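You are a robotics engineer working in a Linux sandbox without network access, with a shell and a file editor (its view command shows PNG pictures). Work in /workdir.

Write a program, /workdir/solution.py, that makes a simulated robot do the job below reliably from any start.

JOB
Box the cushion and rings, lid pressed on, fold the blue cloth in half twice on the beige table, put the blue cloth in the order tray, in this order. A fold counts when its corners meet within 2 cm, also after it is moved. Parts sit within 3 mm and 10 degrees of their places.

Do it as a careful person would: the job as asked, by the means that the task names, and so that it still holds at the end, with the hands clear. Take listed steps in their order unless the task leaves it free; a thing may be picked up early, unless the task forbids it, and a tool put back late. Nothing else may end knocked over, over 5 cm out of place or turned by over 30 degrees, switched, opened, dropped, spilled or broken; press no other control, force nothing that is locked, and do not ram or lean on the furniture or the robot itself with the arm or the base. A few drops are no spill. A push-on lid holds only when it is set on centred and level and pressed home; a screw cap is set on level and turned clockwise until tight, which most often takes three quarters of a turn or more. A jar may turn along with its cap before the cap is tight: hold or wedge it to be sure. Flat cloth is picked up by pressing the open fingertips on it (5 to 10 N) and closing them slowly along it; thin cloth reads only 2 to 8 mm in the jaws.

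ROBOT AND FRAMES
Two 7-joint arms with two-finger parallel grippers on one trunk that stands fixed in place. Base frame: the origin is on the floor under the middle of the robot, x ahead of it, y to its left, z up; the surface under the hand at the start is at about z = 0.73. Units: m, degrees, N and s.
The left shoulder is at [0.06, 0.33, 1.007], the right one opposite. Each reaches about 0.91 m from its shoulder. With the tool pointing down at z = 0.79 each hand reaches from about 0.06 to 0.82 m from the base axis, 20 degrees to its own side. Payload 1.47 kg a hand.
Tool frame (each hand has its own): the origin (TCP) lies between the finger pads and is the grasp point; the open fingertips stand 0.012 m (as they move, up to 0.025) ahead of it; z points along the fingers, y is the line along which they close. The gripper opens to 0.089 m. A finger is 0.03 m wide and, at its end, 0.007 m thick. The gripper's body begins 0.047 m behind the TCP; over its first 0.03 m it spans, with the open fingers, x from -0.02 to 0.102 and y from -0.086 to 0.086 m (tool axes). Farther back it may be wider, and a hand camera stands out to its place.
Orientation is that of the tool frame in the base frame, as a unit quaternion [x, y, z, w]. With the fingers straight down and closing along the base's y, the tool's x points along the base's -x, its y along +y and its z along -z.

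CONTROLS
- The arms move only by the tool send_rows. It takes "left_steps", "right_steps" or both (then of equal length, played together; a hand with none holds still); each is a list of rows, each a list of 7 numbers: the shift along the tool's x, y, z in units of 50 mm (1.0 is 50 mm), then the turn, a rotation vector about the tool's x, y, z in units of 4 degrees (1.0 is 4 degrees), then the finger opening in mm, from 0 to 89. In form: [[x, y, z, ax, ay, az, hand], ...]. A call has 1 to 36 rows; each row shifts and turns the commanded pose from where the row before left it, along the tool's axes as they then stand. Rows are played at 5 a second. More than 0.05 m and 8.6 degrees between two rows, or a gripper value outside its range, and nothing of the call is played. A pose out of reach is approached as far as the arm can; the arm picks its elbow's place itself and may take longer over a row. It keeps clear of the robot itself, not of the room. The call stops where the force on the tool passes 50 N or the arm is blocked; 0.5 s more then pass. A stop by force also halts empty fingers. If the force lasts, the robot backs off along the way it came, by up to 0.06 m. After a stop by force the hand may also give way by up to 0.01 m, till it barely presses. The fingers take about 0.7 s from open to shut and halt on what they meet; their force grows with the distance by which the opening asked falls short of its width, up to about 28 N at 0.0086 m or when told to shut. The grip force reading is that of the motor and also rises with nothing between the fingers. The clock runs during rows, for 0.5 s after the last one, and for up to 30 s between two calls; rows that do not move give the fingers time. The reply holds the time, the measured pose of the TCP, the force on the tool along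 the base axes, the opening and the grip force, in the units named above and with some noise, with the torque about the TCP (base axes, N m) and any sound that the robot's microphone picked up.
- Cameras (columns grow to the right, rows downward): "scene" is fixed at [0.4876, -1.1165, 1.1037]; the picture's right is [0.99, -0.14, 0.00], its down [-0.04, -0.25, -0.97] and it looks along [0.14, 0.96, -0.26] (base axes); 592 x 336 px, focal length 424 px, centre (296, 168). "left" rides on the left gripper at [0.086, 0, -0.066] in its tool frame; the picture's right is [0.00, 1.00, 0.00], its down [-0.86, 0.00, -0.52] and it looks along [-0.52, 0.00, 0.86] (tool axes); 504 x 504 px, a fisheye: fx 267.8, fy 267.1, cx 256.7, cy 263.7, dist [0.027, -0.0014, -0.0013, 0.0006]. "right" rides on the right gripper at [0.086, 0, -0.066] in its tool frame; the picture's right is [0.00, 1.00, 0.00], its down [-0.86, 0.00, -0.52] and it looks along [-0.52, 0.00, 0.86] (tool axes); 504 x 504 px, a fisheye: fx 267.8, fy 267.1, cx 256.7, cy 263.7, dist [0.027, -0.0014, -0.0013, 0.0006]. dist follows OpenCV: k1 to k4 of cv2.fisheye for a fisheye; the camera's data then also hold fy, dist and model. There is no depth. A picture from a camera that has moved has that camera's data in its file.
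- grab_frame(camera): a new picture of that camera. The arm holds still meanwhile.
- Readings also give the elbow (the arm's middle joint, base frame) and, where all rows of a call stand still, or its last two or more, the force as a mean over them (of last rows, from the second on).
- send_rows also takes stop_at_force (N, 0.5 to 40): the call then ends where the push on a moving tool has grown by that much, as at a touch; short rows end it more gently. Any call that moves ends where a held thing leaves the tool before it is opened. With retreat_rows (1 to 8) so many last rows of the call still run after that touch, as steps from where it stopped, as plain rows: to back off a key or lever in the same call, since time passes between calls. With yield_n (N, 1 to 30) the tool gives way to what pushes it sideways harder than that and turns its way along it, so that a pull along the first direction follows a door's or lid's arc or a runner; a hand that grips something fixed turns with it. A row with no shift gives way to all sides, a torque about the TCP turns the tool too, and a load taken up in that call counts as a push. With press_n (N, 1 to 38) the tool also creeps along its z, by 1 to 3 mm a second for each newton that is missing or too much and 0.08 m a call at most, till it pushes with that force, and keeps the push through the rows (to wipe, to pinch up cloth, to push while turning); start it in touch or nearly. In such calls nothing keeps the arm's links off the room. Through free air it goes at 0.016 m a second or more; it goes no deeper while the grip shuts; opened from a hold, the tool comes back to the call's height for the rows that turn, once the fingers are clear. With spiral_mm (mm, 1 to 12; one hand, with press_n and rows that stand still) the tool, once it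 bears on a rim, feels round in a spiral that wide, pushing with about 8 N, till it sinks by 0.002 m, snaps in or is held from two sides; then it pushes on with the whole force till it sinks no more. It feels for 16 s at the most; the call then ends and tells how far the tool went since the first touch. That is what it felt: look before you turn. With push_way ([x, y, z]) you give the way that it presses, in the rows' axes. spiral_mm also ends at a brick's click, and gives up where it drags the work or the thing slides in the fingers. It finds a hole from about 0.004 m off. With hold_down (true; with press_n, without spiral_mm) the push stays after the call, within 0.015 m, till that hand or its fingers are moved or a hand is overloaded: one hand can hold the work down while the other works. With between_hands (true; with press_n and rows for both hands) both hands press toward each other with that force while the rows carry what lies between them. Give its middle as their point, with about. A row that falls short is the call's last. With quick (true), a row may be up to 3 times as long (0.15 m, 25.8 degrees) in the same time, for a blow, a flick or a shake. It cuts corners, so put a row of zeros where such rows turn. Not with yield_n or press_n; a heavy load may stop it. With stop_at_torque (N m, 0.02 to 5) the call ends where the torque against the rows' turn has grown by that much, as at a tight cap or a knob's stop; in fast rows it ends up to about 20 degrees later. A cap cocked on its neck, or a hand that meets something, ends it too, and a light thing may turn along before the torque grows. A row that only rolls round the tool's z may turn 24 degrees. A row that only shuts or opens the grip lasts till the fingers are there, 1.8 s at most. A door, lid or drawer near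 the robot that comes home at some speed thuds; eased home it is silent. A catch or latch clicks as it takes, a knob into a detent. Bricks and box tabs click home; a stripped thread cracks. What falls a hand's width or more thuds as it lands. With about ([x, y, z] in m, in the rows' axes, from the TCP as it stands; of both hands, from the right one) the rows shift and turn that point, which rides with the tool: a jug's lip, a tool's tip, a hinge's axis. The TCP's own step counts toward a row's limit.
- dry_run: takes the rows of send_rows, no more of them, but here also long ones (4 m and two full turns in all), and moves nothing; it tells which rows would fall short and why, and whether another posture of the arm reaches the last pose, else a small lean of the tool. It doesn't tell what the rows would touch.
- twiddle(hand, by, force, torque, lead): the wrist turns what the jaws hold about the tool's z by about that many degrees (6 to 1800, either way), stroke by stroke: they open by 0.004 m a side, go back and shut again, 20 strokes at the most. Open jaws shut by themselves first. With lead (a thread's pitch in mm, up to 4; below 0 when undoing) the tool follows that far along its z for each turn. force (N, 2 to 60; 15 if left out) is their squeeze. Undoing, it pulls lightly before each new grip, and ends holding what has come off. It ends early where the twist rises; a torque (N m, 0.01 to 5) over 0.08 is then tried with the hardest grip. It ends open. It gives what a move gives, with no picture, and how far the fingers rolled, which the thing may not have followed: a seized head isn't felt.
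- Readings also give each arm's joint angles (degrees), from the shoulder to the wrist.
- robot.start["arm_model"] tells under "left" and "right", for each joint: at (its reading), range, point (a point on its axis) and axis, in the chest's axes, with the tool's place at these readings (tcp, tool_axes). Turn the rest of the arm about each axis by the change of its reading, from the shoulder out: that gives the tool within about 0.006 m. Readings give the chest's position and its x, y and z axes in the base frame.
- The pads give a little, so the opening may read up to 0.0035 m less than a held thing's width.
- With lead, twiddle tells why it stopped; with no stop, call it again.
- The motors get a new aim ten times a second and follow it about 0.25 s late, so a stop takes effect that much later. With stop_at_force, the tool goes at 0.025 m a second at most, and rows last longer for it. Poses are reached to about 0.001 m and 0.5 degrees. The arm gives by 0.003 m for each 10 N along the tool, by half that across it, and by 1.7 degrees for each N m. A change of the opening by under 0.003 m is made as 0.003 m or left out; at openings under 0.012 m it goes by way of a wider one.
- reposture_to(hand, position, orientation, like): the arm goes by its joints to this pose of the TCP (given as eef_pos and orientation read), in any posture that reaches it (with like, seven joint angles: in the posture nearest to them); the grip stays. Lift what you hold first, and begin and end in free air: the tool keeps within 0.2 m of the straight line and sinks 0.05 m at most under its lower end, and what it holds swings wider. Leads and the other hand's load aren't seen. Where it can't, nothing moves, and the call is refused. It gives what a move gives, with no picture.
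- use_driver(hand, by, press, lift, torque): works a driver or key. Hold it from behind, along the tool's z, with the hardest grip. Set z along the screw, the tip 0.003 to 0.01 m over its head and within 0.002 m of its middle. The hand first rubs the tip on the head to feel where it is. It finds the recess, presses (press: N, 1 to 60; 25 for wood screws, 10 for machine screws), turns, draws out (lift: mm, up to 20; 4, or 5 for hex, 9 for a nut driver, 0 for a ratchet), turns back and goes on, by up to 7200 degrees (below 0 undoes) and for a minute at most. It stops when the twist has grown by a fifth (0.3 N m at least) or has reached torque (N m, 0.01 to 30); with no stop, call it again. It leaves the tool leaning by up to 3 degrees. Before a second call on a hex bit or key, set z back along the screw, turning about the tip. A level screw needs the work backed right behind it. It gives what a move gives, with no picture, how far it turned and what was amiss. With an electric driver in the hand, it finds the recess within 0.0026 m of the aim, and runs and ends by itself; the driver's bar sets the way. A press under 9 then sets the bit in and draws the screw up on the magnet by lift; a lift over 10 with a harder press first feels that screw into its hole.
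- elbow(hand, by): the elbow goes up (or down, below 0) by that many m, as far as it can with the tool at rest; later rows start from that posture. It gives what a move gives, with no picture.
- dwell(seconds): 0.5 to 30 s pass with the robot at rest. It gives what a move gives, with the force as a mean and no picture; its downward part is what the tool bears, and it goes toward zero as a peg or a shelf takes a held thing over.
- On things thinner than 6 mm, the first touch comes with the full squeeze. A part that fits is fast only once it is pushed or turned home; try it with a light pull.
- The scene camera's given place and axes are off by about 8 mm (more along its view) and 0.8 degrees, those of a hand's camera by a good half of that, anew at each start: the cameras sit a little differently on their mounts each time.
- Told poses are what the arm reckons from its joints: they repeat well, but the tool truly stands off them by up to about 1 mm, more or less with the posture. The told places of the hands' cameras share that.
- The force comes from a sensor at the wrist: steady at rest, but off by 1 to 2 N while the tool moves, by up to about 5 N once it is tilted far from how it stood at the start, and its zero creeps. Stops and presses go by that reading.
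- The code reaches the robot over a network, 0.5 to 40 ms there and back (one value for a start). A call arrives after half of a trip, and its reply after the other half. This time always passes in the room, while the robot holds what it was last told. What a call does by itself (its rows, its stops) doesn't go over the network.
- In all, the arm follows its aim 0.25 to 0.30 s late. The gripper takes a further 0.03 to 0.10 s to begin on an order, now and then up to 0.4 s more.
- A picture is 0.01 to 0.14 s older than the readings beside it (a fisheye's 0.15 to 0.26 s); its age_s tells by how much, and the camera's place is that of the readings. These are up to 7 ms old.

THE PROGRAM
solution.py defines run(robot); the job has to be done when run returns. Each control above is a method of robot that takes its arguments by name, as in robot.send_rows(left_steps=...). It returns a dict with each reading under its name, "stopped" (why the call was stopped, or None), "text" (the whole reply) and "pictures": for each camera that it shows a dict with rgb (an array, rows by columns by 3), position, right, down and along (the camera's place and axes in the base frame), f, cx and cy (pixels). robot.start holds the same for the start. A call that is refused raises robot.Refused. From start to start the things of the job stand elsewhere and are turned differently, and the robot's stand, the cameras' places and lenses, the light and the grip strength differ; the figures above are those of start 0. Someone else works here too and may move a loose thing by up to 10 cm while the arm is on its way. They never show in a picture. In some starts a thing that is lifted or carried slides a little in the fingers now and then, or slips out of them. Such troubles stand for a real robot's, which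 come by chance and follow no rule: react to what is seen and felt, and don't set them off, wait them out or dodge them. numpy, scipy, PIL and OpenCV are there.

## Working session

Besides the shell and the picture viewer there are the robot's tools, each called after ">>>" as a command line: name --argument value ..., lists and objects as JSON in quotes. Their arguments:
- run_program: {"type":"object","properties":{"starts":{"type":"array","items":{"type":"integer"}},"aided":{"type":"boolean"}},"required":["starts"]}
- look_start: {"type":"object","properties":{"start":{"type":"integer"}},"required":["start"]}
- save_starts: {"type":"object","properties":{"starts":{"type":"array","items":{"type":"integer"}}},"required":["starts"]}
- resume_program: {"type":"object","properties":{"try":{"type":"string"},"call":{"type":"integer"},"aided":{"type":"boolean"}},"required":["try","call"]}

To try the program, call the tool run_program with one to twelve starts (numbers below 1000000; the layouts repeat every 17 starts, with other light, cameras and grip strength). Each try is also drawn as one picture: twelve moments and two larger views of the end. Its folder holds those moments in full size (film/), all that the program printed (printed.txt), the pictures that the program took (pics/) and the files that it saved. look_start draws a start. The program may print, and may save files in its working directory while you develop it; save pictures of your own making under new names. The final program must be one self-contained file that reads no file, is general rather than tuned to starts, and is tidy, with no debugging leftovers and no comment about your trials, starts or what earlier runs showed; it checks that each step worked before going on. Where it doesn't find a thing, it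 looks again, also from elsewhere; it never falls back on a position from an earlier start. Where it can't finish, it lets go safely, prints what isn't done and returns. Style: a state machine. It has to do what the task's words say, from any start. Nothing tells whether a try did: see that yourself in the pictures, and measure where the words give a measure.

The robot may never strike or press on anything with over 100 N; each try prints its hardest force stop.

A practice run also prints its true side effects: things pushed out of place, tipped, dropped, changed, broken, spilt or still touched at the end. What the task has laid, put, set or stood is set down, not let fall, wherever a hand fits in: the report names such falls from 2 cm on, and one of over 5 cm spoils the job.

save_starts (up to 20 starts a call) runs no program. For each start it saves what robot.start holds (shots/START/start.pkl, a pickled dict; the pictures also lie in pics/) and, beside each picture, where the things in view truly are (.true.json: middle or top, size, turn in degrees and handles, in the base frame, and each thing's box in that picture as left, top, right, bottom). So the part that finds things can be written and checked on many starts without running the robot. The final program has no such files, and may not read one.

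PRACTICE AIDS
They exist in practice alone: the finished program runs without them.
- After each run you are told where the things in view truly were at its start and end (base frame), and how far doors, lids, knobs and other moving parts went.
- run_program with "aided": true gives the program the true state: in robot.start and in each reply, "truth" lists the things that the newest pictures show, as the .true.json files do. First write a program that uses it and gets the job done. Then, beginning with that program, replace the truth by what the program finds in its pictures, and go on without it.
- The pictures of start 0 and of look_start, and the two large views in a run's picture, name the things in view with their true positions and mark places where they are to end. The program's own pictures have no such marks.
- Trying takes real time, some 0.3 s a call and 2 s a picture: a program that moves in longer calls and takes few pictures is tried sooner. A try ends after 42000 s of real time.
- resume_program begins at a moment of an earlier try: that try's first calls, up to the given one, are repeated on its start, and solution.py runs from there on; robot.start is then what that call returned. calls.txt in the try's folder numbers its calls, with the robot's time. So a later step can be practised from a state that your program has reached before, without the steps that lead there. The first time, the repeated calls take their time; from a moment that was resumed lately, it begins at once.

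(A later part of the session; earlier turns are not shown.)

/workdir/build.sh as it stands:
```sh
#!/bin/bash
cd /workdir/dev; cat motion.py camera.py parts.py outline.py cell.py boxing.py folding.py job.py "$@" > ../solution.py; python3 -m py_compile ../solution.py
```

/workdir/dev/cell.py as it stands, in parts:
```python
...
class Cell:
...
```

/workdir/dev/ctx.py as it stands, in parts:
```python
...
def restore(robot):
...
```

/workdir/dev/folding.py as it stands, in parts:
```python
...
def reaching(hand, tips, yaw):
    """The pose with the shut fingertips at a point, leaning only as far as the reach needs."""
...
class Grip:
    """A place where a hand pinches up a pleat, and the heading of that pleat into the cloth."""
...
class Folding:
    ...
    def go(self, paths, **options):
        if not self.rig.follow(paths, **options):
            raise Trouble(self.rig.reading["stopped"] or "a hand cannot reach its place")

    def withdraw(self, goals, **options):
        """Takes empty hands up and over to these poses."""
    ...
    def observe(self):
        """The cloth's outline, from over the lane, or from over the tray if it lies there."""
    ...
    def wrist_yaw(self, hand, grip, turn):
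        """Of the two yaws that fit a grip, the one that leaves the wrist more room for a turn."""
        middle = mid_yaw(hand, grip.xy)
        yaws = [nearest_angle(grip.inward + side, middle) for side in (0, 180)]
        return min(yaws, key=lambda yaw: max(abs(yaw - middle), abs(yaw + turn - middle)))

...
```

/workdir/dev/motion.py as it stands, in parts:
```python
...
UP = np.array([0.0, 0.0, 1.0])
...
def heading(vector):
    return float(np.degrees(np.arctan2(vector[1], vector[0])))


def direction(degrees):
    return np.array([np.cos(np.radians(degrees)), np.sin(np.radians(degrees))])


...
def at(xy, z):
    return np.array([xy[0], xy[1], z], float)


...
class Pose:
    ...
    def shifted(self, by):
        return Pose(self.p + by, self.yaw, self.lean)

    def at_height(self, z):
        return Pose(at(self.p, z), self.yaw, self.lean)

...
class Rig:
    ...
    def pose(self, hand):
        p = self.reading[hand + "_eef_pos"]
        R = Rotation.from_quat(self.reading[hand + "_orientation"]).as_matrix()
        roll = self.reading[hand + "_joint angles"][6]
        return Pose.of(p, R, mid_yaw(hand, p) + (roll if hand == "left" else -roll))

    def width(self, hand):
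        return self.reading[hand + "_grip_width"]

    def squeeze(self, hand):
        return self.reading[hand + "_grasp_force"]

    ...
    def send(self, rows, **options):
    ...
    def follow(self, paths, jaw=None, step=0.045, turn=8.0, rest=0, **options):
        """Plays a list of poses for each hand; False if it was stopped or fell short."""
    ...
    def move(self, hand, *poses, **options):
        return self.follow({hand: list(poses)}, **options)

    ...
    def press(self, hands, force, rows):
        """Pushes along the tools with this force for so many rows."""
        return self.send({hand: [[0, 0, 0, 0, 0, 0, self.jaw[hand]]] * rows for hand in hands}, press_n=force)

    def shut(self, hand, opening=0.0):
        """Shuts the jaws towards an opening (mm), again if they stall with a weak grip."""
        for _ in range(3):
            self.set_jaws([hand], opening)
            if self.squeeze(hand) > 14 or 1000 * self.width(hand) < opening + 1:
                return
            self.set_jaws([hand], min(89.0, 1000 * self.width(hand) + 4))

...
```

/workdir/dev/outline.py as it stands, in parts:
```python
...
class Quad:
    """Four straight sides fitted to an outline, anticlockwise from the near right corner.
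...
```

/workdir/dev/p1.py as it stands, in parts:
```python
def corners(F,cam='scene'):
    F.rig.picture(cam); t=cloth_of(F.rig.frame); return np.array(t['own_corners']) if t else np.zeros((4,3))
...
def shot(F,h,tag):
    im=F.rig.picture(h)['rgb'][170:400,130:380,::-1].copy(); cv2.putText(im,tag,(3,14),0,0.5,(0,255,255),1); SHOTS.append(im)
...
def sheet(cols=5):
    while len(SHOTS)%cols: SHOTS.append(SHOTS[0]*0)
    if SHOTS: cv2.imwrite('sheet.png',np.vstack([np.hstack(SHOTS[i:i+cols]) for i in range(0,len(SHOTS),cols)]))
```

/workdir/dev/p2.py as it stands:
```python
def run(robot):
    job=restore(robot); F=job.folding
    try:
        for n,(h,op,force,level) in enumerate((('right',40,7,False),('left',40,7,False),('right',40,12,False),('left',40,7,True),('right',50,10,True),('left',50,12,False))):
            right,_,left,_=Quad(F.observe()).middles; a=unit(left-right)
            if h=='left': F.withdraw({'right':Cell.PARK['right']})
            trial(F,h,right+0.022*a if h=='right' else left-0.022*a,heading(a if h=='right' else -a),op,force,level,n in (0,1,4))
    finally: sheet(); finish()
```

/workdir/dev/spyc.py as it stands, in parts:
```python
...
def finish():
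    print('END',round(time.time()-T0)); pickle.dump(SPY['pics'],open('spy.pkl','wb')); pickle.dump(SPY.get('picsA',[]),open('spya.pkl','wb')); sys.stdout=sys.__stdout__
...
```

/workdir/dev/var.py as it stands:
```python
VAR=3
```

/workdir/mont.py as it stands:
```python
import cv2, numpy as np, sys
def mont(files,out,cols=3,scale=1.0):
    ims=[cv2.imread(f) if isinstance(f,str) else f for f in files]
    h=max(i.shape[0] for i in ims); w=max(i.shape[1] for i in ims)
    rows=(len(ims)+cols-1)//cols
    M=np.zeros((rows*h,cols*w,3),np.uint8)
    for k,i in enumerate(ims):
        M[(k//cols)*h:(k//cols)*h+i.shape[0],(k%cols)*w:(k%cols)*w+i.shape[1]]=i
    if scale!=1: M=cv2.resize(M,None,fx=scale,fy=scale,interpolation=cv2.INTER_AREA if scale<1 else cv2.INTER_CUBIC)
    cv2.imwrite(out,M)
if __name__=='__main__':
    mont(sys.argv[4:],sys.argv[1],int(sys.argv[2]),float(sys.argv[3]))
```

```bash
cd /workdir && ./build.sh spy.py spyc.py ctx.py p1.py p2.py && cat dev/ctx.py | cut -c1-300 && cat dev/spy.py dev/spyc.py dev/job.py dev/cell.py dev/outline.py
```

```text
CTX={(0.488, -1.116, 1.104): (([0.00270161669815917, -0.004691014188579713, 0.0015692595736939484, 0.004748411175302664, 0.006245256800014563, -0.002726061026181028], [168.0, 152.0, 131.0], [0.19049999999999995, -0.5083536101906986], ([0.3597295880317688, -0.2918955683708191], 0.24113914370536804, 0
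def restore(robot):
    sys.stdout=open('log.txt','w',1)
    job=Job(robot); cell,F=job.cell,job.folding
    p=np.array(robot.grab_frame(camera='scene')['pictures']['scene']['position'])
    c,lane,tm,th,ty=CTX[min(CTX,key=lambda k:np.linalg.norm(p-k))]
    cell.mount=np.array(c[0]); cell.table.colour=np.array(c[1],np.float32); cell.table.corner=np.array(c[2]); cell.board=Patch(*c[3])
    cell.tray=Patch(tm,2*th[0],2*th[1],ty); F.lane=np.array(lane)
    print('CTX',repr(c)); print(f'lane {F.lane} tray {np.array(tm)} {np.array(th)} {ty}')
    return job


# ---- debugging (development only) ----
import sys, time, pickle, functools
T0=time.time(); SPY={'pics':[]}
NAMES={'box':'ring box','lid':'ring box lid','cushion':'ring cushion','ring':'copper ring'}
def thing(r,name): return [t for t in (r.get('truth') or []) if t['name']==name]
def vs(rig,b):
    if b is None: return 'None'
    T=thing(getattr(rig,'frame',{}),NAMES[b.shape.name]); s=f'{b.shape.name} {b.p.round(4)} yaw {b.yaw:.1f} tilt {b.tilt:.1f} sup {b.support:.2f}'
    if T:
        t=min(T,key=lambda t:np.linalg.norm(t['centre']-b.p)); s+=f" err {((b.p-t['centre'])*1000).round(1)} {(b.yaw-t['yaw']+90)%180-90:.1f} truetilt {t['tilt']}"
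    return s
def spy(cls,name,after):
    f=getattr(cls,name)
    @functools.wraps(f)
    def g(self,*a,**k):
        r=f(self,*a,**k); rig=getattr(self,'rig',self); m=after(self,rig,r,*a)
        if m: print(f"{rig.reading['time']:6.1f} {name}",m)
        return r
    setattr(cls,name,g)
def _send(s,rig,r,*a):
    R=rig.reading; x={k:v for k,v in R.items() if 'as much as was asked' not in str(v) and not k.startswith(('left_','right_','chest','left joints','right joints','stops so')) and k not in('time','stopped','text','pictures','truth')}
    st=R['stopped'] if R['stopped'] and 'as much as was asked' not in R['stopped'] else ''
    return f'{x} {st}' if x or st else None
spy(Rig,'send',_send)
def _pic(s,rig,r,*a):
    SPY['pics'].append((rig.reading['time'],a[0],r,rig.frame.get('truth'),{k:v for k,v in rig.reading.items() if k not in('pictures','truth','text')}))
spy(Rig,'picture',_pic)
spy(Rig,'shut',lambda s,rig,r,h,*a:f"w {rig.width(h)} F {rig.reading[h+'_grasp_force']}")
spy(Boxing,'measure',lambda s,rig,r,*a:vs(rig,r))
spy(Boxing,'see_held',lambda s,rig,r,*a:vs(rig,r)+f" inhand {(rig.pose('right').R.T@(r.p-rig.pose('right').p)*1000).round(1)} was {(a[0].p*1000).round(1)}")
spy(Boxing,'find_box',lambda s,rig,r,*a:vs(rig,s.box))
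spy(Boxing,'sink',lambda s,rig,r,*a:f"short {r*1000:.1f} off {((rig.pose('right').p-a[0].p)[:2]*1000).round(1)} stop {rig.stopped}")
spy(Boxing,'enter_by_corner',lambda s,rig,r,*a:f"stop {rig.stopped} F {rig.force('right')}")
spy(Boxing,'empty_pockets',lambda s,rig,r,*a:str(r))
spy(Boxing,'free_place',lambda s,rig,r,*a:str(r))
spy(Boxing,'calibrate',lambda s,rig,r,*a:f'{(s.cell.mount[:3]*1000).round(1)} {np.degrees(s.cell.mount[3:]).round(2)}')
TOP={'n':0,'im':None}
def cloth_of(r):
    t=thing(r,'blue cloth'); return t[0] if t else None
def tpx(q): return (int((q[1]-TOP['c'][1])*1000+260),int((q[0]-TOP['c'][0])*1000+240))
def tsave(): cv2.imwrite(f"top{TOP['n']:02d}.png",TOP['im'])
def _obs(s,rig,o,*a):
    _,cam,pic=SPY['pics'][-1][:3]
    v=View(pic,s.cell.mount,s.cell.table) if cam=='right' else View(pic,np.zeros(6),s.cell.table)
    TOP['c']=c=s.lane+(0.22,0) if cam=='right' else s.cell.tray.middle; g=Grid(c,0.26,0.001)
    im=g.warp(v,v.rgb,0.732)[20:500,:,::-1].copy(); TOP['im']=im; TOP['n']+=1
    if not o.found: tsave(); return 'not found'
    for k in o.corners:
        if k.clean:
            for l in k.legs: cv2.line(im,tpx(k.p),tpx(k.p+l.way*l.length),(255,255,255),1)
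    t=cloth_of(rig.frame); m=f'top{TOP["n"]} cover {o.cover:.2f}'; Q=Quad(o)
    if t:
        C=np.array(t['own_corners'])
        for i,q in enumerate(C): cv2.circle(im,tpx(q),3,(0,0,255),-1); cv2.putText(im,str(i),(tpx(q)[0]+4,tpx(q)[1]),0,0.6,(0,255,255),2)
        if Q.flaw<0.02: m+=f" true {(np.linalg.norm(C-np.roll(C,1,0),axis=1)*1000).round().astype(int)} diag {(np.linalg.norm(C[:2]-C[2:],axis=1)*1000).round().astype(int)}"
    if Q.flaw<0.02: m+=f" quad {(Q.sides*1000).round().astype(int)} flaw {Q.flaw*1000:.0f}"
    cv2.putText(im,f"{TOP['n']} f{s.folds}",(5,20),0,0.8,(0,255,255),2); tsave()
    return m
spy(Folding,'observe',_obs)
_pinch=Folding.pinch
def pinch(self,grips,*a,**k):
    for h,g in grips.items():
        d=direction(g.inward+90)*0.02; cv2.line(TOP['im'],tpx(g.xy-d),tpx(g.xy+d),(0,255,0),2); cv2.putText(TOP['im'],h[0],tpx(g.xy+0.012),0,0.6,(0,255,0),2)
    tsave()
    try: return _pinch(self,grips,*a,**k)
    finally: print(f"{self.rig.reading['time']:6.1f} pinch",*[f"{h[0]} {self.rig.width(h)*1000:.1f}mm {self.rig.squeeze(h):.0f}N" for h in grips])
Folding.pinch=pinch
spy(Folding,'stretch',lambda s,rig,r,*a:f"{a[1]:.3f} -> {r:.3f}")
def _lane(s,rig,r,*a):
    cell=s.cell; t=[x for x in thing(rig.frame,'order tray')]; T=cell.tray
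    print('CTX',repr((cell.mount.tolist(),cell.table.colour.tolist(),cell.table.corner.tolist(),(cell.board.middle.tolist(),*(2*cell.board.half).tolist(),cell.board.yaw))))
    SPY['picsA']=SPY['pics']; SPY['pics']=SPY['pics'][-1:]
    return f"lane {s.lane.round(3)} tray {T.middle.round(3)} {T.half.round(3)} {T.yaw%90:.1f}"+(f" true {t[0].get('top',t[0].get('centre'))} {t[0]['yaw']%90}" if t else '')
spy(Folding,'find_lane',_lane)
_insp=Folding.inspect
def insp(self):
    try: return _insp(self)
    finally: print(f"{self.rig.reading['time']:6.1f} inspect",_obs(self,self.rig,self.outline),f"in tray {self.cell.tray.distance(self.outline.rim).max():.3f}" if self.outline.found else '')
Folding.inspect=insp
spy(Rig,'unwind',lambda s,rig,r,h:None)
def finish():
    print('END',round(time.time()-T0)); pickle.dump(SPY['pics'],open('spy.pkl','wb')); pickle.dump(SPY.get('picsA',[]),open('spya.pkl','wb')); sys.stdout=sys.__stdout__
def capped(job,most):
    for n in ('draw out','open','turn out'):
        st=job.states[n]
        def step(f=st.step,st=st):
            if TOP['n']>=most: st.tries=0
            return f()
        st.step=step


# --------------------------------------------------------------------------
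# The state machine
# --------------------------------------------------------------------------

class State:
    """A step, how often it may be begun, and what frees the hands and follows when it fails."""

    def __init__(self, step, tries, recover, after_trouble=None):
        self.step, self.tries, self.recover, self.after_trouble = step, tries, recover, after_trouble


class Job:
    def __init__(self, robot):
        self.robot, self.cell = robot, Cell(robot)
        self.boxing, self.folding = boxing, folding = Boxing(self.cell), Folding(self.cell)
        self.states = {
            "survey": State(boxing.survey, 3, boxing.free_hand),
            "set box": State(boxing.set_box, 8, boxing.free_hand),
            "calibrate": State(boxing.calibrate, 4, boxing.free_hand),
            "cushion": State(boxing.put_cushion, 8, boxing.free_hand),
            "ring": State(boxing.put_ring, 18, boxing.free_hand),
            "lid": State(boxing.put_lid, 8, boxing.free_hand),
            "press": State(boxing.press_lid, 6, boxing.free_hand),
            "lane": State(folding.find_lane, 3, folding.free_hands),
            "size up": State(folding.size_up, 50, folding.free_hands),
            "draw out": State(folding.draw_out, 12, folding.free_hands, "size up"),
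            "open": State(folding.open_out, 36, folding.free_hands, "size up"),
            "turn out": State(folding.turn_out, 14, folding.free_hands, "size up"),
            "first fold": State(folding.first_fold, 8, folding.free_hands, "size up"),
            "second fold": State(folding.second_fold, 8, folding.free_hands, "size up"),
            "deliver": State(folding.deliver, 8, folding.free_hands, "size up"),
            "inspect": State(folding.inspect, 8, folding.free_hands, "size up"),
        }

    def attempt(self, step):
        """Runs a step; gives what it returns, or None if it failed."""
        try:
            return step()
        except (Trouble, self.robot.Refused) as trouble:
            print(f"  trouble: {trouble}")
            return None

    def run(self, name="survey"):
        while name != "done" and self.states[name].tries:
            state = self.states[name]
            state.tries -= 1
            print(name)
            following = self.attempt(state.step)
            if following is None:
                self.attempt(state.recover)
            name = following or state.after_trouble or name
        self.attempt(self.folding.free_hands)
        self.attempt(lambda: self.folding.withdraw(Cell.PARK))
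        print("done" if name == "done" else f"not done: the step '{name}' and all that follows it")


def run(robot):
    Job(robot).run()


# --------------------------------------------------------------------------
# The work cell: the arms, the right hand's camera and what stands fixed
# --------------------------------------------------------------------------

class Cell:
    TRAVEL_Z = TABLE_Z + 0.105
    PARK = {"left": Pose((0.40, 0.34, 1.03), 180), "right": Pose((0.42, -0.33, 1.03), 180)}

    def __init__(self, robot):
        self.rig = Rig(robot)
        self.mount = np.zeros(6)
        self.table = Table()
        self.board = None
        self.tray = None

    def look(self, hand="right"):
        """A view from a hand's camera. Only the right one is calibrated."""
        if hand == "right":
            return View(self.rig.picture(hand), self.mount, self.table, self.table.colour)
        return View(self.rig.picture(hand), np.zeros(6), self.table)

    def rise(self, hand):
        """Lifts an empty hand straight up to a safe height."""
        for _ in range(3):
            now = self.rig.pose(hand)
            if now.p[2] > self.TRAVEL_Z - 0.003 or self.rig.move(hand, now.at_height(self.TRAVEL_Z), step=0.02):
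                return

    def travel(self, hand, goal, jaw=None):
        """Goes up to a safe height, across, and down to the goal."""
        now = self.rig.pose(hand)
        path = [now.at_height(self.TRAVEL_Z)] if now.p[2] < self.TRAVEL_Z - 0.003 else []
        path += [goal.at_height(self.TRAVEL_Z)] if goal.p[2] < self.TRAVEL_Z else []
        if not self.rig.move(hand, *path, goal, jaw=jaw, rest=2):
            raise Trouble(self.rig.reading["stopped"] or f"the {hand} hand cannot reach its place")

    def look_from(self, pose):
        self.travel("right", pose)
        return self.look()


# --------------------------------------------------------------------------
# The cloth's outline
# --------------------------------------------------------------------------

CLOTH_SIDE = 0.30


def cloth_pixels(view):
    return ((view.blue > 0.21) & (view.green > 0.06) & (view.blue > 0.6 * view.green)).astype(np.float32)


class Leg:
    """The straight stretch of an outline that begins at a vertex."""

    def __init__(self, rim):
        away = np.maximum.accumulate(np.linalg.norm(rim - rim[0], axis=1))
        self.length = 0.05
        for _ in range(4):
            points = rim[(away > 0.008) & (away < max(self.length - 0.008, 0.025))]
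            self.origin = points.mean(0)
            self.way = np.linalg.svd(points - self.origin, full_matrices=False)[2][0]
            self.way *= np.sign(self.way @ (self.origin - rim[0]))
            off = np.abs((rim - self.origin) @ [-self.way[1], self.way[0]])
            self.length = away[np.argmax((off > 0.006) & (away > 0.015))]


class Corner:
    """A vertex of the outline, with the straight legs on both its sides."""

    def __init__(self, rim, index):
        rim = np.roll(rim, -index, 0)
        self.p = rim[0]
        self.legs = first, second = Leg(rim), Leg(np.roll(rim[::-1], 1, 0))
        self.inward = unit(first.way + second.way)
        self.angle = (heading(second.way) - heading(first.way)) % 360
        self.sharp = False
        if 55 < self.angle < 125:
            share = np.linalg.solve(np.stack([first.way, -second.way], 1), second.origin - first.origin)[0]
            meet = first.origin + share * first.way
            away = np.linalg.norm(rim - meet, axis=1)
            self.sharp = away.min() < np.interp(min(first.length, second.length), [0.06, 0.14], [0.009, 0.02])
            if self.sharp:
                self.p = meet if away.min() < 0.009 else rim[np.argmin(away)]

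    @property
    def clean(self):
        """Whether it looks like one of the cloth's own corners, lying flat."""
        return self.sharp and abs(self.angle - 90) < 13 and min(leg.length for leg in self.legs) > 0.05


class Outline:
    """The cloth as seen from above. Its rim and its corners run anticlockwise."""

    def __init__(self, view, around):
        grid, z = Grid(around, 0.4, 0.001), TABLE_Z + 0.002
        mask = (grid.warp(view, cloth_pixels(view), z) > 0.5) & (view.table.depth(grid.points(z)) > -0.015)
        mask = ndimage.binary_fill_holes(largest(ndimage.binary_opening(mask, iterations=2)))
        self.cover = mask.sum() * grid.cell ** 2 / CLOTH_SIDE ** 2
        self.found = self.cover > 0.06
        if not self.found:
            return
        contour = max(cv2.findContours(mask.astype(np.uint8), cv2.RETR_EXTERNAL, cv2.CHAIN_APPROX_NONE)[0], key=len)
        self.rim = grid.to_xy(contour[:, 0])
        self.inside = grid.to_xy(np.argwhere(mask)[::3, ::-1])
        self.centre = self.inside.mean(0)
        vertices = grid.to_xy(cv2.approxPolyDP(contour, 0.004 / grid.cell, True)[:, 0])
        corners = [Corner(self.rim, np.argmin(np.linalg.norm(self.rim - p, axis=1))) for p in vertices]
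        self.corners = [corner for corner in corners if corner.angle < 150]

    def inward(self, point, radius=0.045):
        near = self.inside[np.linalg.norm(self.inside - point, axis=1) < radius]
        return unit((near.mean(0) if len(near) else self.centre) - point)

    def farthest(self, point):
        return self.rim[np.argmax(np.linalg.norm(self.rim - point, axis=1))]

    def hems(self):
        """Pairs of clean corners with a straight side of the cloth's length between them."""
        clean = [corner for corner in self.corners if corner.clean]
        return [(a, b) for a in clean for b in clean
                if abs(np.linalg.norm(b.p - a.p) - CLOTH_SIDE) < 0.035 and a.legs[0].way @ unit(b.p - a.p) > 0.98
                and b.legs[1].way @ unit(a.p - b.p) > 0.98]


class Quad:
    """Four straight sides fitted to an outline, anticlockwise from the near right corner.

    Its flaw is the greatest distance between it and the outline.
    """

    def __init__(self, outline):
        rim = outline.rim
        yaw = nearest_angle(long_side(rim)[3], 0, 90)
        marks = [np.argmax(rim @ direction(yaw + turn)) for turn in (225, 315, 45, 135)]
        normals, offsets = [], []
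        for k in range(4):
            side = np.roll(rim, -marks[k], 0)[:max(8, (marks[(k + 1) % 4] - marks[k]) % len(rim))]
            side = side[len(side) // 12:len(side) - len(side) // 12]
            normals.append(np.linalg.svd(side - side.mean(0), full_matrices=False)[2][1])
            offsets.append(normals[-1] @ side.mean(0))
        self.corners = np.array([np.linalg.lstsq([normals[k - 1], normals[k]], [offsets[k - 1], offsets[k]],
                                                 rcond=None)[0] for k in range(4)])
        ends = np.roll(self.corners, -1, 0)
        self.middles, self.sides = (self.corners + ends) / 2, np.linalg.norm(ends - self.corners, axis=1)
        apart = np.linalg.norm(np.linspace(self.corners, ends, 120).reshape(-1, 1, 2) - rim[::2], axis=2)
        self.flaw = max(apart.min(0).max(), apart.min(1).max())

    def measures(self, length, width, within):
        """Whether it is a rectangle of this size, length along x and width along y."""
        return self.flaw < 0.015 and np.abs(self.sides - (length, width, length, width)).max() < within
```

>>> resume_program --try "029_start3" --call 190 --aided true

```text
start 3: the program ran to its end; ended at 474 s after 105 calls; force stops 0; side effects: none; picture: runs/030_start3/film.png
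truly, at the start (base frame, m): ring box middle [0.292, -0.216, 0.747], turned 126.0 degrees; ring cushion middle [0.439, -0.122, 0.751], turned -162.0 degrees; copper ring middle [0.392, -0.191, 0.75], turned 118.0 degrees; copper ring middle [0.266, -0.353, 0.741], turned -18.0 degrees; copper ring middle [0.324, -0.357, 0.741], turned 132.0 degrees; ring box lid middle [0.292, -0.05, 0.754], turned -125.0 degrees; blue cloth middle [0.431, 0.129, 0.746], its own corners [[0.494, 0.043, 0.731], [0.43, 0.132, 0.731], [0.338, 0.237, 0.731], [0.498, 0.132, 0.731]], 28% lying open; beige table top [0.596, 0.152, 0.73], turned 90.0 degrees; order tray top [0.382, 0.446, 0.734], turned -100.0 degrees; grey work board middle [0.377, -0.156, 0.737], turned -75.0 degrees
truly, at the end (base frame, m): ring box middle [0.619, -0.266, 0.738], turned 180.0 degrees; ring box lid middle [0.619, -0.266, 0.762], turned 180.0 degrees; blue cloth middle [0.442, 0.139, 0.733], its own corners [[0.59, -0.02, 0.733], [0.593, 0.286, 0.735], [0.307, 0.3, 0.741], [0.289, 0.001, 0.735]], 90% lying open; beige table top [0.596, 0.152, 0.73], turned 90.0 degrees; order tray middle [0.382, 0.446, 0.744], turned -100.0 degrees; grey work board middle [0.377, -0.156, 0.737], turned -75.0 degrees
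```

```bash
cd /workdir && ls runs/030_start3 && cat runs/030_start3/log.txt
```

```text
calls.txt
film
film.png
log.txt
pics
printed.txt
sheet.png
solution.py
spy.pkl
spya.pkl
top01.png
top02.png
top03.png
top04.png
top05.png
top06.png
CTX ([-0.00029766006642936455, 0.003318019558499683, 0.00032716273479472516, -0.006681681663502404, 0.009454171675500745, -0.004968568442640699], [131.0, 116.0, 93.0], [0.20700000000000002, -0.4072], ([0.38648998737335205, -0.15352001786231995], 0.24160818755626678, 0.20110803842544556, -74.93150329589844))
lane [0.207 0.131] tray [0.381 0.445] [0.116 0.115] 80.0
 315.5 observe top1 cover 1.04 true [307 305 306 304] diag [435 430] quad [297 303 311 308] flaw 7
TRIAL right [0.431 0.009] yaw 269 op 40 F 7 level False
   free f [0. 0. 0.] m [0. 0. 0.] lean [-0.08  0.08] z 0.7804 w 39.7
   press f [-1.1 -0.9 -6.6] m [ 0.009 -0.04  -0.   ] lean [-0.08  0.08] z 0.7564 w 40.0
   close f [-0.6 -0.9 -7.9] m [-0.02  0.02  0.01] lean [-0.16 -0.16] z 0.7573 w 30.8
   close f [-0.3 -0.5 -7.4] m [-0.05   0.001  0.   ] lean [0. 0.] z 0.7576 w 12.7
   close f [-0.  -0.7 -7.2] m [-0.02  0.02  0.01] lean [-0.16  0.16] z 0.7573 w 4.9
   moved toward the pinch [(3, 1, 20), (0, -1, 7), (1, -1, 0), (2, 1, -1)] tool y along -1 d 179
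   w 0.0024 25.4
   after release [(3, 9), (0, -2), (1, 0), (2, 0)]
 342.0 observe top2 cover 1.03 true [300 308 306 298] diag [435 422] quad [289 309 311 303] flaw 7
TRIAL left [0.436 0.27 ] yaw 90 op 40 F 7 level False
   free f [0. 0. 0.] m [0. 0. 0.] lean [0.16 0.  ] z 0.7804 w 40.5
   press f [-0.6  0.7 -7.2] m [-0.05 -0.08  0.  ] lean [0.16 0.  ] z 0.7556 w 40.5
   close f [-0.2  0.9 -7.5] m [ 0.07 -0.05 -0.  ] lean [-0.08 -0.08] z 0.7563 w 30.5
   close f [ 0.2  1.4 -7.6] m [ 0.03 -0.06  0.  ] lean [ 0.08 -0.08] z 0.7565 w 12.7
   close f [-0.5  1.  -6.4] m [ 0.04 -0.03  0.01] lean [ 0.08 -0.24] z 0.7561 w 2.7
   moved toward the pinch [(1, 1, 16), (2, -1, 15), (3, -1, -2), (0, 1, -4)] tool y along -180 d 0
   w 0.0027 5.7
   after release [(1, 6), (2, 4), (3, -2), (0, -4)]
 375.4 observe top3 cover 1.03 true [306 307 296 298] diag [433 421] quad [298 309 304 306] flaw 6
TRIAL right [0.441 0.009] yaw 271 op 40 F 12 level False
   free f [0. 0. 0.] m [0. 0. 0.] lean [0.08 0.24] z 0.7794 w 40.0
   press f [ -1.5  -1.5 -10.8] m [ 0.182 -0.167 -0.001] lean [ 0.08 -0.24] z 0.7561 w 40.8
   close f [  0.5  -1.2 -12.5] m [-0.028 -0.09  -0.   ] lean [-0.16  0.32] z 0.7573 w 5.1
   moved toward the pinch [(3, 1, 25), (0, -1, 15), (1, -1, -4), (2, 1, -4)] tool y along 1 d 181
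   w 0.0024 24.8
   after release [(3, 5), (0, 0), (1, -4), (2, -3)]
 400.2 observe top4 cover 1.03 true [301 309 303 293] diag [433 420] quad [294 311 310 299] flaw 6
TRIAL left [0.438 0.267] yaw 91 op 40 F 7 level True
   free f [0. 0. 0.] m [0. 0. 0.] lean [ 0.08 -0.24] z 0.7804 w 40.5
   press f [-0.2  1.7 -7.7] m [-0.108 -0.092  0.001] lean [ 0.24 -0.08] z 0.7556 w 40.8
   level f [-0.2  1.4 -7.5] m [-0.049 -0.031  0.01 ] lean [ 0.24 -0.08] z 0.7557 w 40.8
   close f [-0.1  0.7 -7.5] m [ 0.011 -0.04   0.02 ] lean [ 0.33 -0.32] z 0.7563 w 2.4
   moved toward the pinch [(1, 1, 14), (2, -1, 16), (3, -1, 0), (0, 1, -1)] tool y along -179 d 1
   w 0.0024 24.9
   after release [(1, 3), (2, 4), (3, 0), (0, -1)]
 424.3 observe top5 cover 1.03 true [302 310 296 299] diag [432 421] quad [297 309 304 304] flaw 6
TRIAL right [0.444 0.007] yaw 271 op 50 F 10 level True
   free f [0. 0. 0.] m [0. 0. 0.] lean [ 0.08 -0.08] z 0.7810 w 50.5
   press f [-0.5 -0.9 -9.1] m [ 0.052 -0.109 -0.   ] lean [-0.33  0.48] z 0.7550 w 50.8
   level f [ 0.1 -0.4 -9.7] m [ 0.001 -0.05  -0.01 ] lean [-0.08  0.24] z 0.7550 w 50.8
   close f [ -0.1  -1.1 -11.9] m [ 0.132 -0.087 -0.   ] lean [-0.08 -0.08] z 0.7566 w 36.7
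   close f [  0.2  -1.4 -10.5] m [ 0.081 -0.058  0.01 ] lean [-0.    0.16] z 0.7574 w 12.7
   close f [  0.1  -0.7 -10.2] m [ 0.04  -0.009 -0.01 ] lean [0. 0.] z 0.7570 w 3.2
   moved toward the pinch [(3, 1, 24), (0, -1, 24), (1, -1, -4), (2, 1, -5)] tool y along 1 d 181
   w 0.0032 24.9
   after release [(3, 0), (0, 8), (1, -3), (2, -4)]
 448.9 observe top6 cover 1.02 true [295 309 303 293] diag [432 417] quad [287 311 311 298] flaw 7
TRIAL left [0.437 0.266] yaw 90 op 50 F 12 level False
   free f [0. 0. 0.] m [0. 0. 0.] lean [0.08 0.41] z 0.7814 w 50.0
   press f [ -0.6   2.5 -12. ] m [-0.13 -0.13 -0.01] lean [ 0.08 -0.08] z 0.7541 w 51.3
   close f [  0.5   1.  -12.6] m [ 0.001 -0.1   -0.009] lean [ 0.41 -0.08] z 0.7563 w 4.1
   moved toward the pinch [(1, 1, 23), (2, -1, 30), (3, -1, -4), (0, 1, -4)] tool y along -179 d 0
   w 0.0032 2.5
   after release [(1, 1), (2, 16), (3, -4), (0, -3)]
END 1894
```

View /workdir/runs/030_start3/sheet.png

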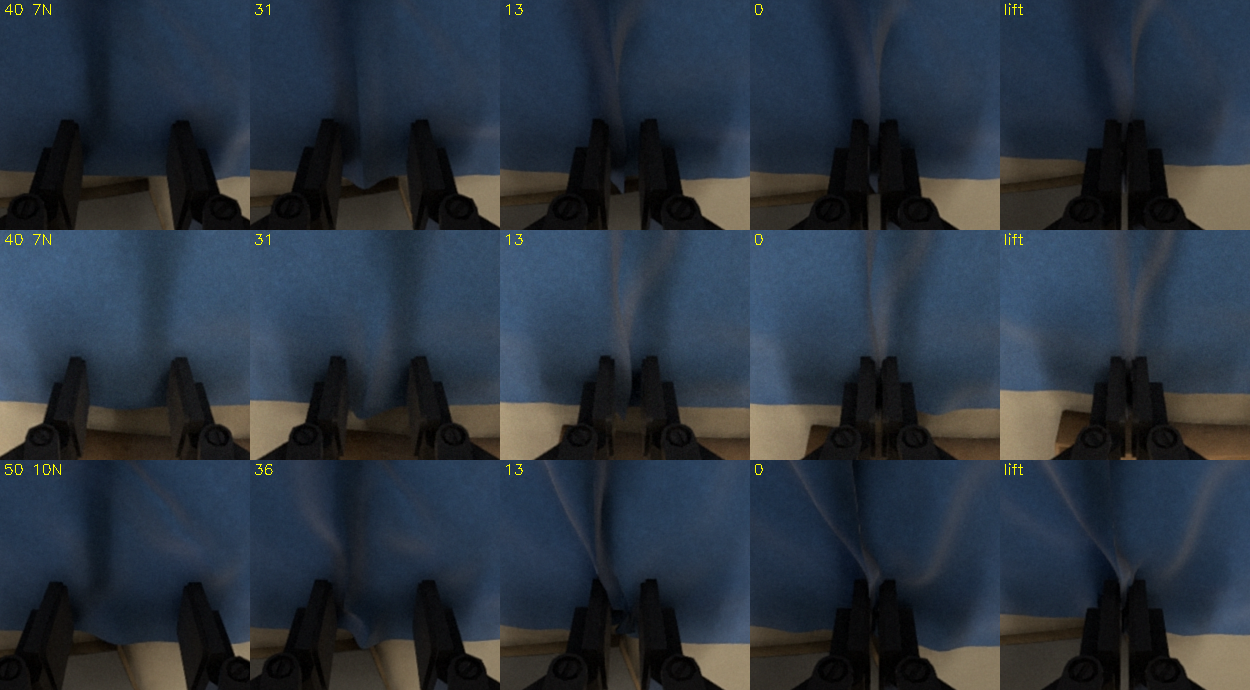

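```bash
cd /workdir; ls runs | tr '\n' ' ' | cut -c1-1500; cat var.sh tops.py sumlog.sh
```

```text
002_start0 003_start0 004_start10 004_start4 005_start0 006_start0 007_start10 007_start4 008_start4 008_start5 008_start6 008_start9 009_start16 009_start4 009_start5 009_start6 009_start8 009_start9 010_start4 011_start0 011_start14 012_start18 012_start19 012_start20 012_start23 012_start24 012_start25 012_start27 012_start28 012_start30 012_start33 013_start0 013_start14 013_start16 013_start8 014_start14 015_start14 016_start14 017_start14 018_start14 019_start0 019_start1 019_start16 019_start2 019_start3 019_start4 019_start5 019_start6 019_start7 019_start9 020_start0 021_start0 021_start10 021_start11 021_start12 021_start13 021_start15 021_start3 021_start6 021_start8 022_start11 022_start13 022_start14 022_start15 022_start5 023_start0 023_start1 023_start2 023_start4 023_start6 023_start7 024_start7 025_start7 026_start7 027_start7 028_start7 029_start10 029_start11 029_start12 029_start2 029_start3 029_start4 029_start5 029_start6 029_start8 029_start9 030_start3 
#!/bin/bash
echo "VAR=$1" > /workdir/dev/var.py; shift; /workdir/build.sh spy.py spyc.py ctx.py var.py "$@"
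import sys,glob,cv2,numpy as np
from mont import mont
runs=sorted(glob.glob(f'runs/{sys.argv[1]}*')); sc=float(sys.argv[2]) if len(sys.argv)>2 else 0.65
L=[sorted(glob.glob(r+'/top*.png')) for r in runs]; n=max(map(len,L)); F=[]
for r,l in zip(runs,L):
    l=[cv2.imread(f) for f in l]
    if l: cv2.putText(l[0],r.split('_')[-1],(5,45),0,0.8,(0,255,0),2)
    F+=l+[np.zeros((10,10,3),np.uint8)]*(n-len(l))
mont(F,'v/a.png',n,sc)
#!/bin/bash
# usage: sumlog.sh NNN
for d in /workdir/runs/$1_start*; do echo "== $(basename $d) $(grep END $d/log.txt | cut -c1-14)"; grep -E "TROUBLE|send|Error" $d/log.txt | grep -v "snap'" | cut -c1-${2:-140} | uniq -c | head -${3:-6}; done
```

```bash
cd /workdir
cat > dev/p3.py <<'E'
def trial2(F,h,xy,inward,opening,force,level=True,rate=4.5,shots=False):
    rig=F.rig; yaw=F.wrist_yaw(h,Grip(xy,inward),0); C0=corners(F)
    F.go({h:[reaching(h,at(xy,z),yaw) for z in (0.84,0.76)]},jaw=opening,rest=2)
    rig.follow({h:[reaching(h,at(xy,0.728),yaw)]},step=0.012,stop_at_force=5)
    rig.press([h],force,3)
    if level: rig.send({h:[[0,0,0,0,0,0,opening]]*4},press_n=force,yield_n=1)
    if shots: shot(F,h,f'{opening} {force}N')
    jaws=[*np.linspace(opening,13,round((opening-13)/rate)+1)[1:],0,0]
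    rig.send({h:[[0,0,0,0,0,0,j] for j in jaws]},press_n=force); w=rig.width(h)
    if rig.squeeze(h)<14: rig.shut(h)
    C1=corners(F); d=direction(inward+90); side=np.sign((C0[:,:2]-xy)@d); order=np.argsort(side)
    def mv(C): return [(int(i),int(round(-1000*side[i]*(C-C0)[i,:2]@d))) for i in order]
    rig.move(h,rig.pose(h).shifted(0.012*UP),step=0.008,rest=1)
    print(f'TRIAL op {opening} F {force} level {level} rate {rate}: w {w*1000:.1f} {rig.width(h)*1000:.1f} moved',mv(C1),'z',(C0[order,2]*1000).round(),end=' ')
    if shots: shot(F,h,'lift')
    rig.move(h,rig.pose(h).shifted(-0.02*UP),step=0.005,stop_at_force=2.5)
    rig.press([h],force,2)
    rig.send({h:[[0,0,0,0,0,0,j] for j in np.linspace(14,opening+4,7)]},press_n=force)
    rig.move(h,rig.pose(h).at_height(0.84),step=0.025); print('after',mv(corners(F)))
def run(robot):
    job=restore(robot); F=job.folding
    try:
        _,far,_,near=Quad(F.observe()).middles; F.withdraw({'right':Cell.PARK['right']})
        for op,force,level,rate in ((40,12,True,4.5),(40,7,True,4.5),(40,18,True,4.5),(55,12,True,4.5),(40,12,True,2),(30,12,True,4.5),(40,25,False,4.5),(40,12,False,9)):
            trial2(F,'left',(near+far)/2,heading(far-near),op,force,level,rate,True)
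        F.observe()
    finally: sheet(4); finish()
E
./build.sh spy.py spyc.py ctx.py p1.py p3.py
```

```text
(no output)
```

>>> resume_program --try "029_start6" --call 231 --aided true

```text
start 6: the program ran to its end; ended at 598 s after 133 calls; force stops 0; side effects: none; picture: runs/031_start6/film.png
truly, at the start (base frame, m): ring box middle [0.279, -0.35, 0.746], turned -136.0 degrees; ring cushion middle [0.51, -0.155, 0.747], turned 5.0 degrees; copper ring middle [0.422, -0.285, 0.75], turned 96.0 degrees; copper ring middle [0.625, -0.27, 0.741], turned 15.0 degrees; copper ring middle [0.642, -0.191, 0.741], turned 125.0 degrees; ring box lid middle [0.486, -0.357, 0.752], turned 169.0 degrees; blue cloth middle [0.421, 0.054, 0.745], its own corners [[0.494, -0.011, 0.731], [0.436, 0.083, 0.731], [0.286, 0.116, 0.739], [0.498, 0.039, 0.731]], 27% lying open; beige table top [0.646, 0.102, 0.73], turned 90.0 degrees; order tray top [0.442, 0.418, 0.734], turned -122.0 degrees; grey work board middle [0.379, -0.242, 0.737], turned -85.0 degrees
truly, at the end (base frame, m): ring box middle [0.649, -0.328, 0.738], turned 178.0 degrees; ring box lid middle [0.649, -0.328, 0.762], turned 178.0 degrees; blue cloth middle [0.463, 0.065, 0.737], its own corners [[0.563, -0.038, 0.74], [0.529, 0.185, 0.733], [0.524, 0.2, 0.733], [0.555, -0.042, 0.732]], 40% lying open; beige table top [0.646, 0.102, 0.73], turned 90.0 degrees; order tray top [0.442, 0.418, 0.734], turned -122.0 degrees; order tray middle [0.442, 0.418, 0.744], turned -122.0 degrees; grey work board middle [0.379, -0.242, 0.737], turned -85.0 degrees
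```

```bash
cd /workdir && tail -n +2 runs/031_start6/log.txt | cut -c1-260
```

```text
lane [0.247 0.069] tray [0.448 0.417] [0.118 0.118] 58.4
 409.5 observe top1 cover 0.56 true [ 11 311  10 312] diag [316 307] quad [158 312 158 318] flaw 5
TRIAL op 40 F 12 level True rate 4.5: w 4.3 3.6 moved [(0, 10), (3, 11), (1, 21), (2, 17)] z [740. 732. 734. 732.] after [(0, 1), (3, -1), (1, 14), (2, 5)]
 449.8 shut w 0.0041 F 27.6
TRIAL op 40 F 7 level True rate 4.5: w 5.6 4.1 moved [(0, 12), (3, 11), (1, 13), (2, 13)] z [739. 732. 734. 733.] after [(0, -1), (3, -1), (1, -1), (2, -1)]
TRIAL op 40 F 18 level True rate 4.5: w 9.9 9.9 moved [(0, 11), (3, 11), (1, 13), (2, 15)] z [740. 733. 733. 733.]  474.6 send {'stopped in row 3 (left hand)': 'the held thing left the tool; the commanded pose is now the measured one'} stopped in row 3 (left h
after [(0, 12), (3, 12), (1, 9), (2, 11)]
TRIAL op 55 F 12 level True rate 4.5: w 9.9 9.7 moved [(0, 25), (3, 24), (1, 25), (2, 23)] z [739. 733. 734. 733.] after [(0, 6), (3, 5), (1, -2), (2, -3)]
 532.7 shut w 0.0032 F 28.0
TRIAL op 40 F 12 level True rate 2: w 5.2 3.2 moved [(0, 18), (3, 18), (1, 20), (2, 17)] z [740. 734. 733. 733.] after [(0, 8), (3, 7), (1, 1), (2, -1)]
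 556.2 shut w 0.0032 F 27.7
TRIAL op 30 F 12 level True rate 4.5: w 5.6 3.2 moved [(0, 9), (3, 9), (1, 12), (2, 12)] z [740. 734. 733. 733.] after [(0, 7), (3, 7), (1, 2), (2, 2)]
TRIAL op 40 F 25 level False rate 4.5: w 7.1 4.1 moved [(0, 5), (3, 6), (1, 19), (2, 19)] z [740. 734. 733. 733.]  579.2 send {'stopped in row 3 (left hand)': 'the held thing left the tool; the commanded pose is now the measured one'} stopped in row 3 (left ha
after [(0, 16), (3, 11), (1, 17), (2, 17)]
TRIAL op 40 F 12 level False rate 9: w 8.4 8.4 moved [(0, 7), (3, 7), (1, 13), (2, 13)] z [740. 732. 733. 733.] after [(0, 0), (3, 1), (1, -1), (2, -1)]
 598.0 observe top2 cover 0.44 true [ 12 226  16 244] diag [241 228] quad [158 241 157 265] flaw 13
END 3400
```

```bash
cd /workdir && python3 -c "
import cv2,numpy as np
a=cv2.imread('runs/031_start6/sheet.png'); t=[cv2.resize(cv2.imread(f'runs/031_start6/top0{i}.png'),None,fx=0.9,fy=0.9) for i in (1,2)]
t=np.vstack(t); h=max(a.shape[0],t.shape[0]); p=lambda x:np.vstack([x,np.zeros((h-x.shape[0],x.shape[1],3),np.uint8)])
cv2.imwrite('v/a.png',np.hstack([p(a),p(t)]))"
```

```text
(no output)
```

View /workdir/v/a.png

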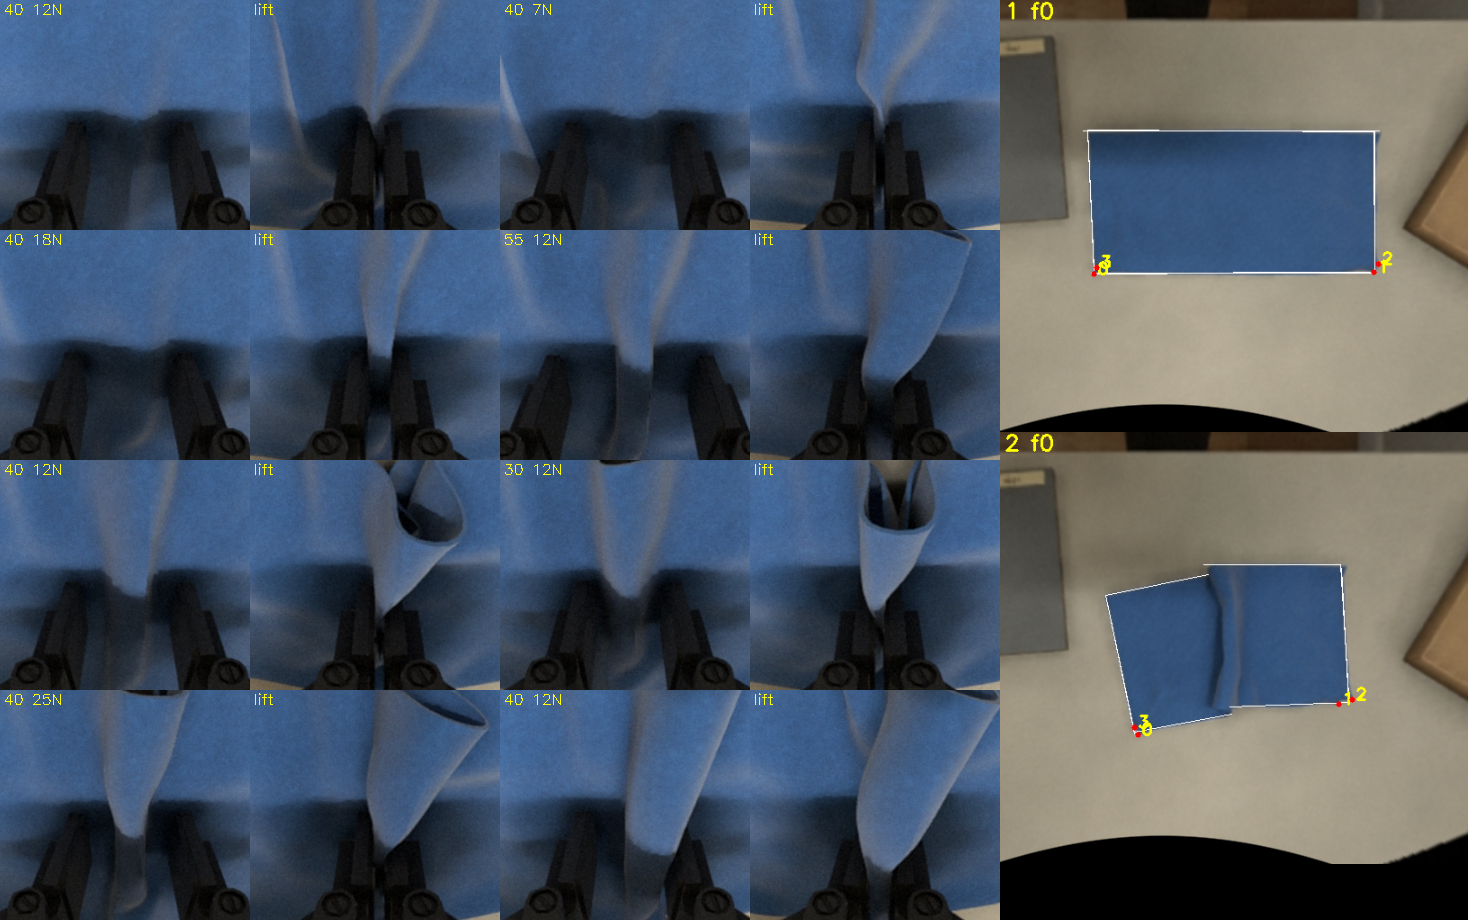

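```bash
cd /workdir
rm -f v/a.png; python3 - <<'E'
import glob,cv2,numpy as np
from mont import mont
F=[]
for s in (10,11,12,2,3):
    l=[cv2.imread(f) for f in sorted(glob.glob(f'runs/029_start{s}/top*.png'))][:11]
    cv2.putText(l[0],str(s),(5,55),0,1.2,(0,255,0),3); F+=l+[np.zeros((10,10,3),np.uint8)]*(11-len(l))
mont(F,'v/a.png',11,0.35)
F=[]
for s in (4,5,6,8,9):
    l=[cv2.imread(f) for f in sorted(glob.glob(f'runs/029_start{s}/top*.png'))][:11]
    cv2.putText(l[0],str(s),(5,55),0,1.2,(0,255,0),3); F+=l+[np.zeros((10,10,3),np.uint8)]*(11-len(l))
mont(F,'v/b.png',11,0.35)
E
```

```text
(no output)
```

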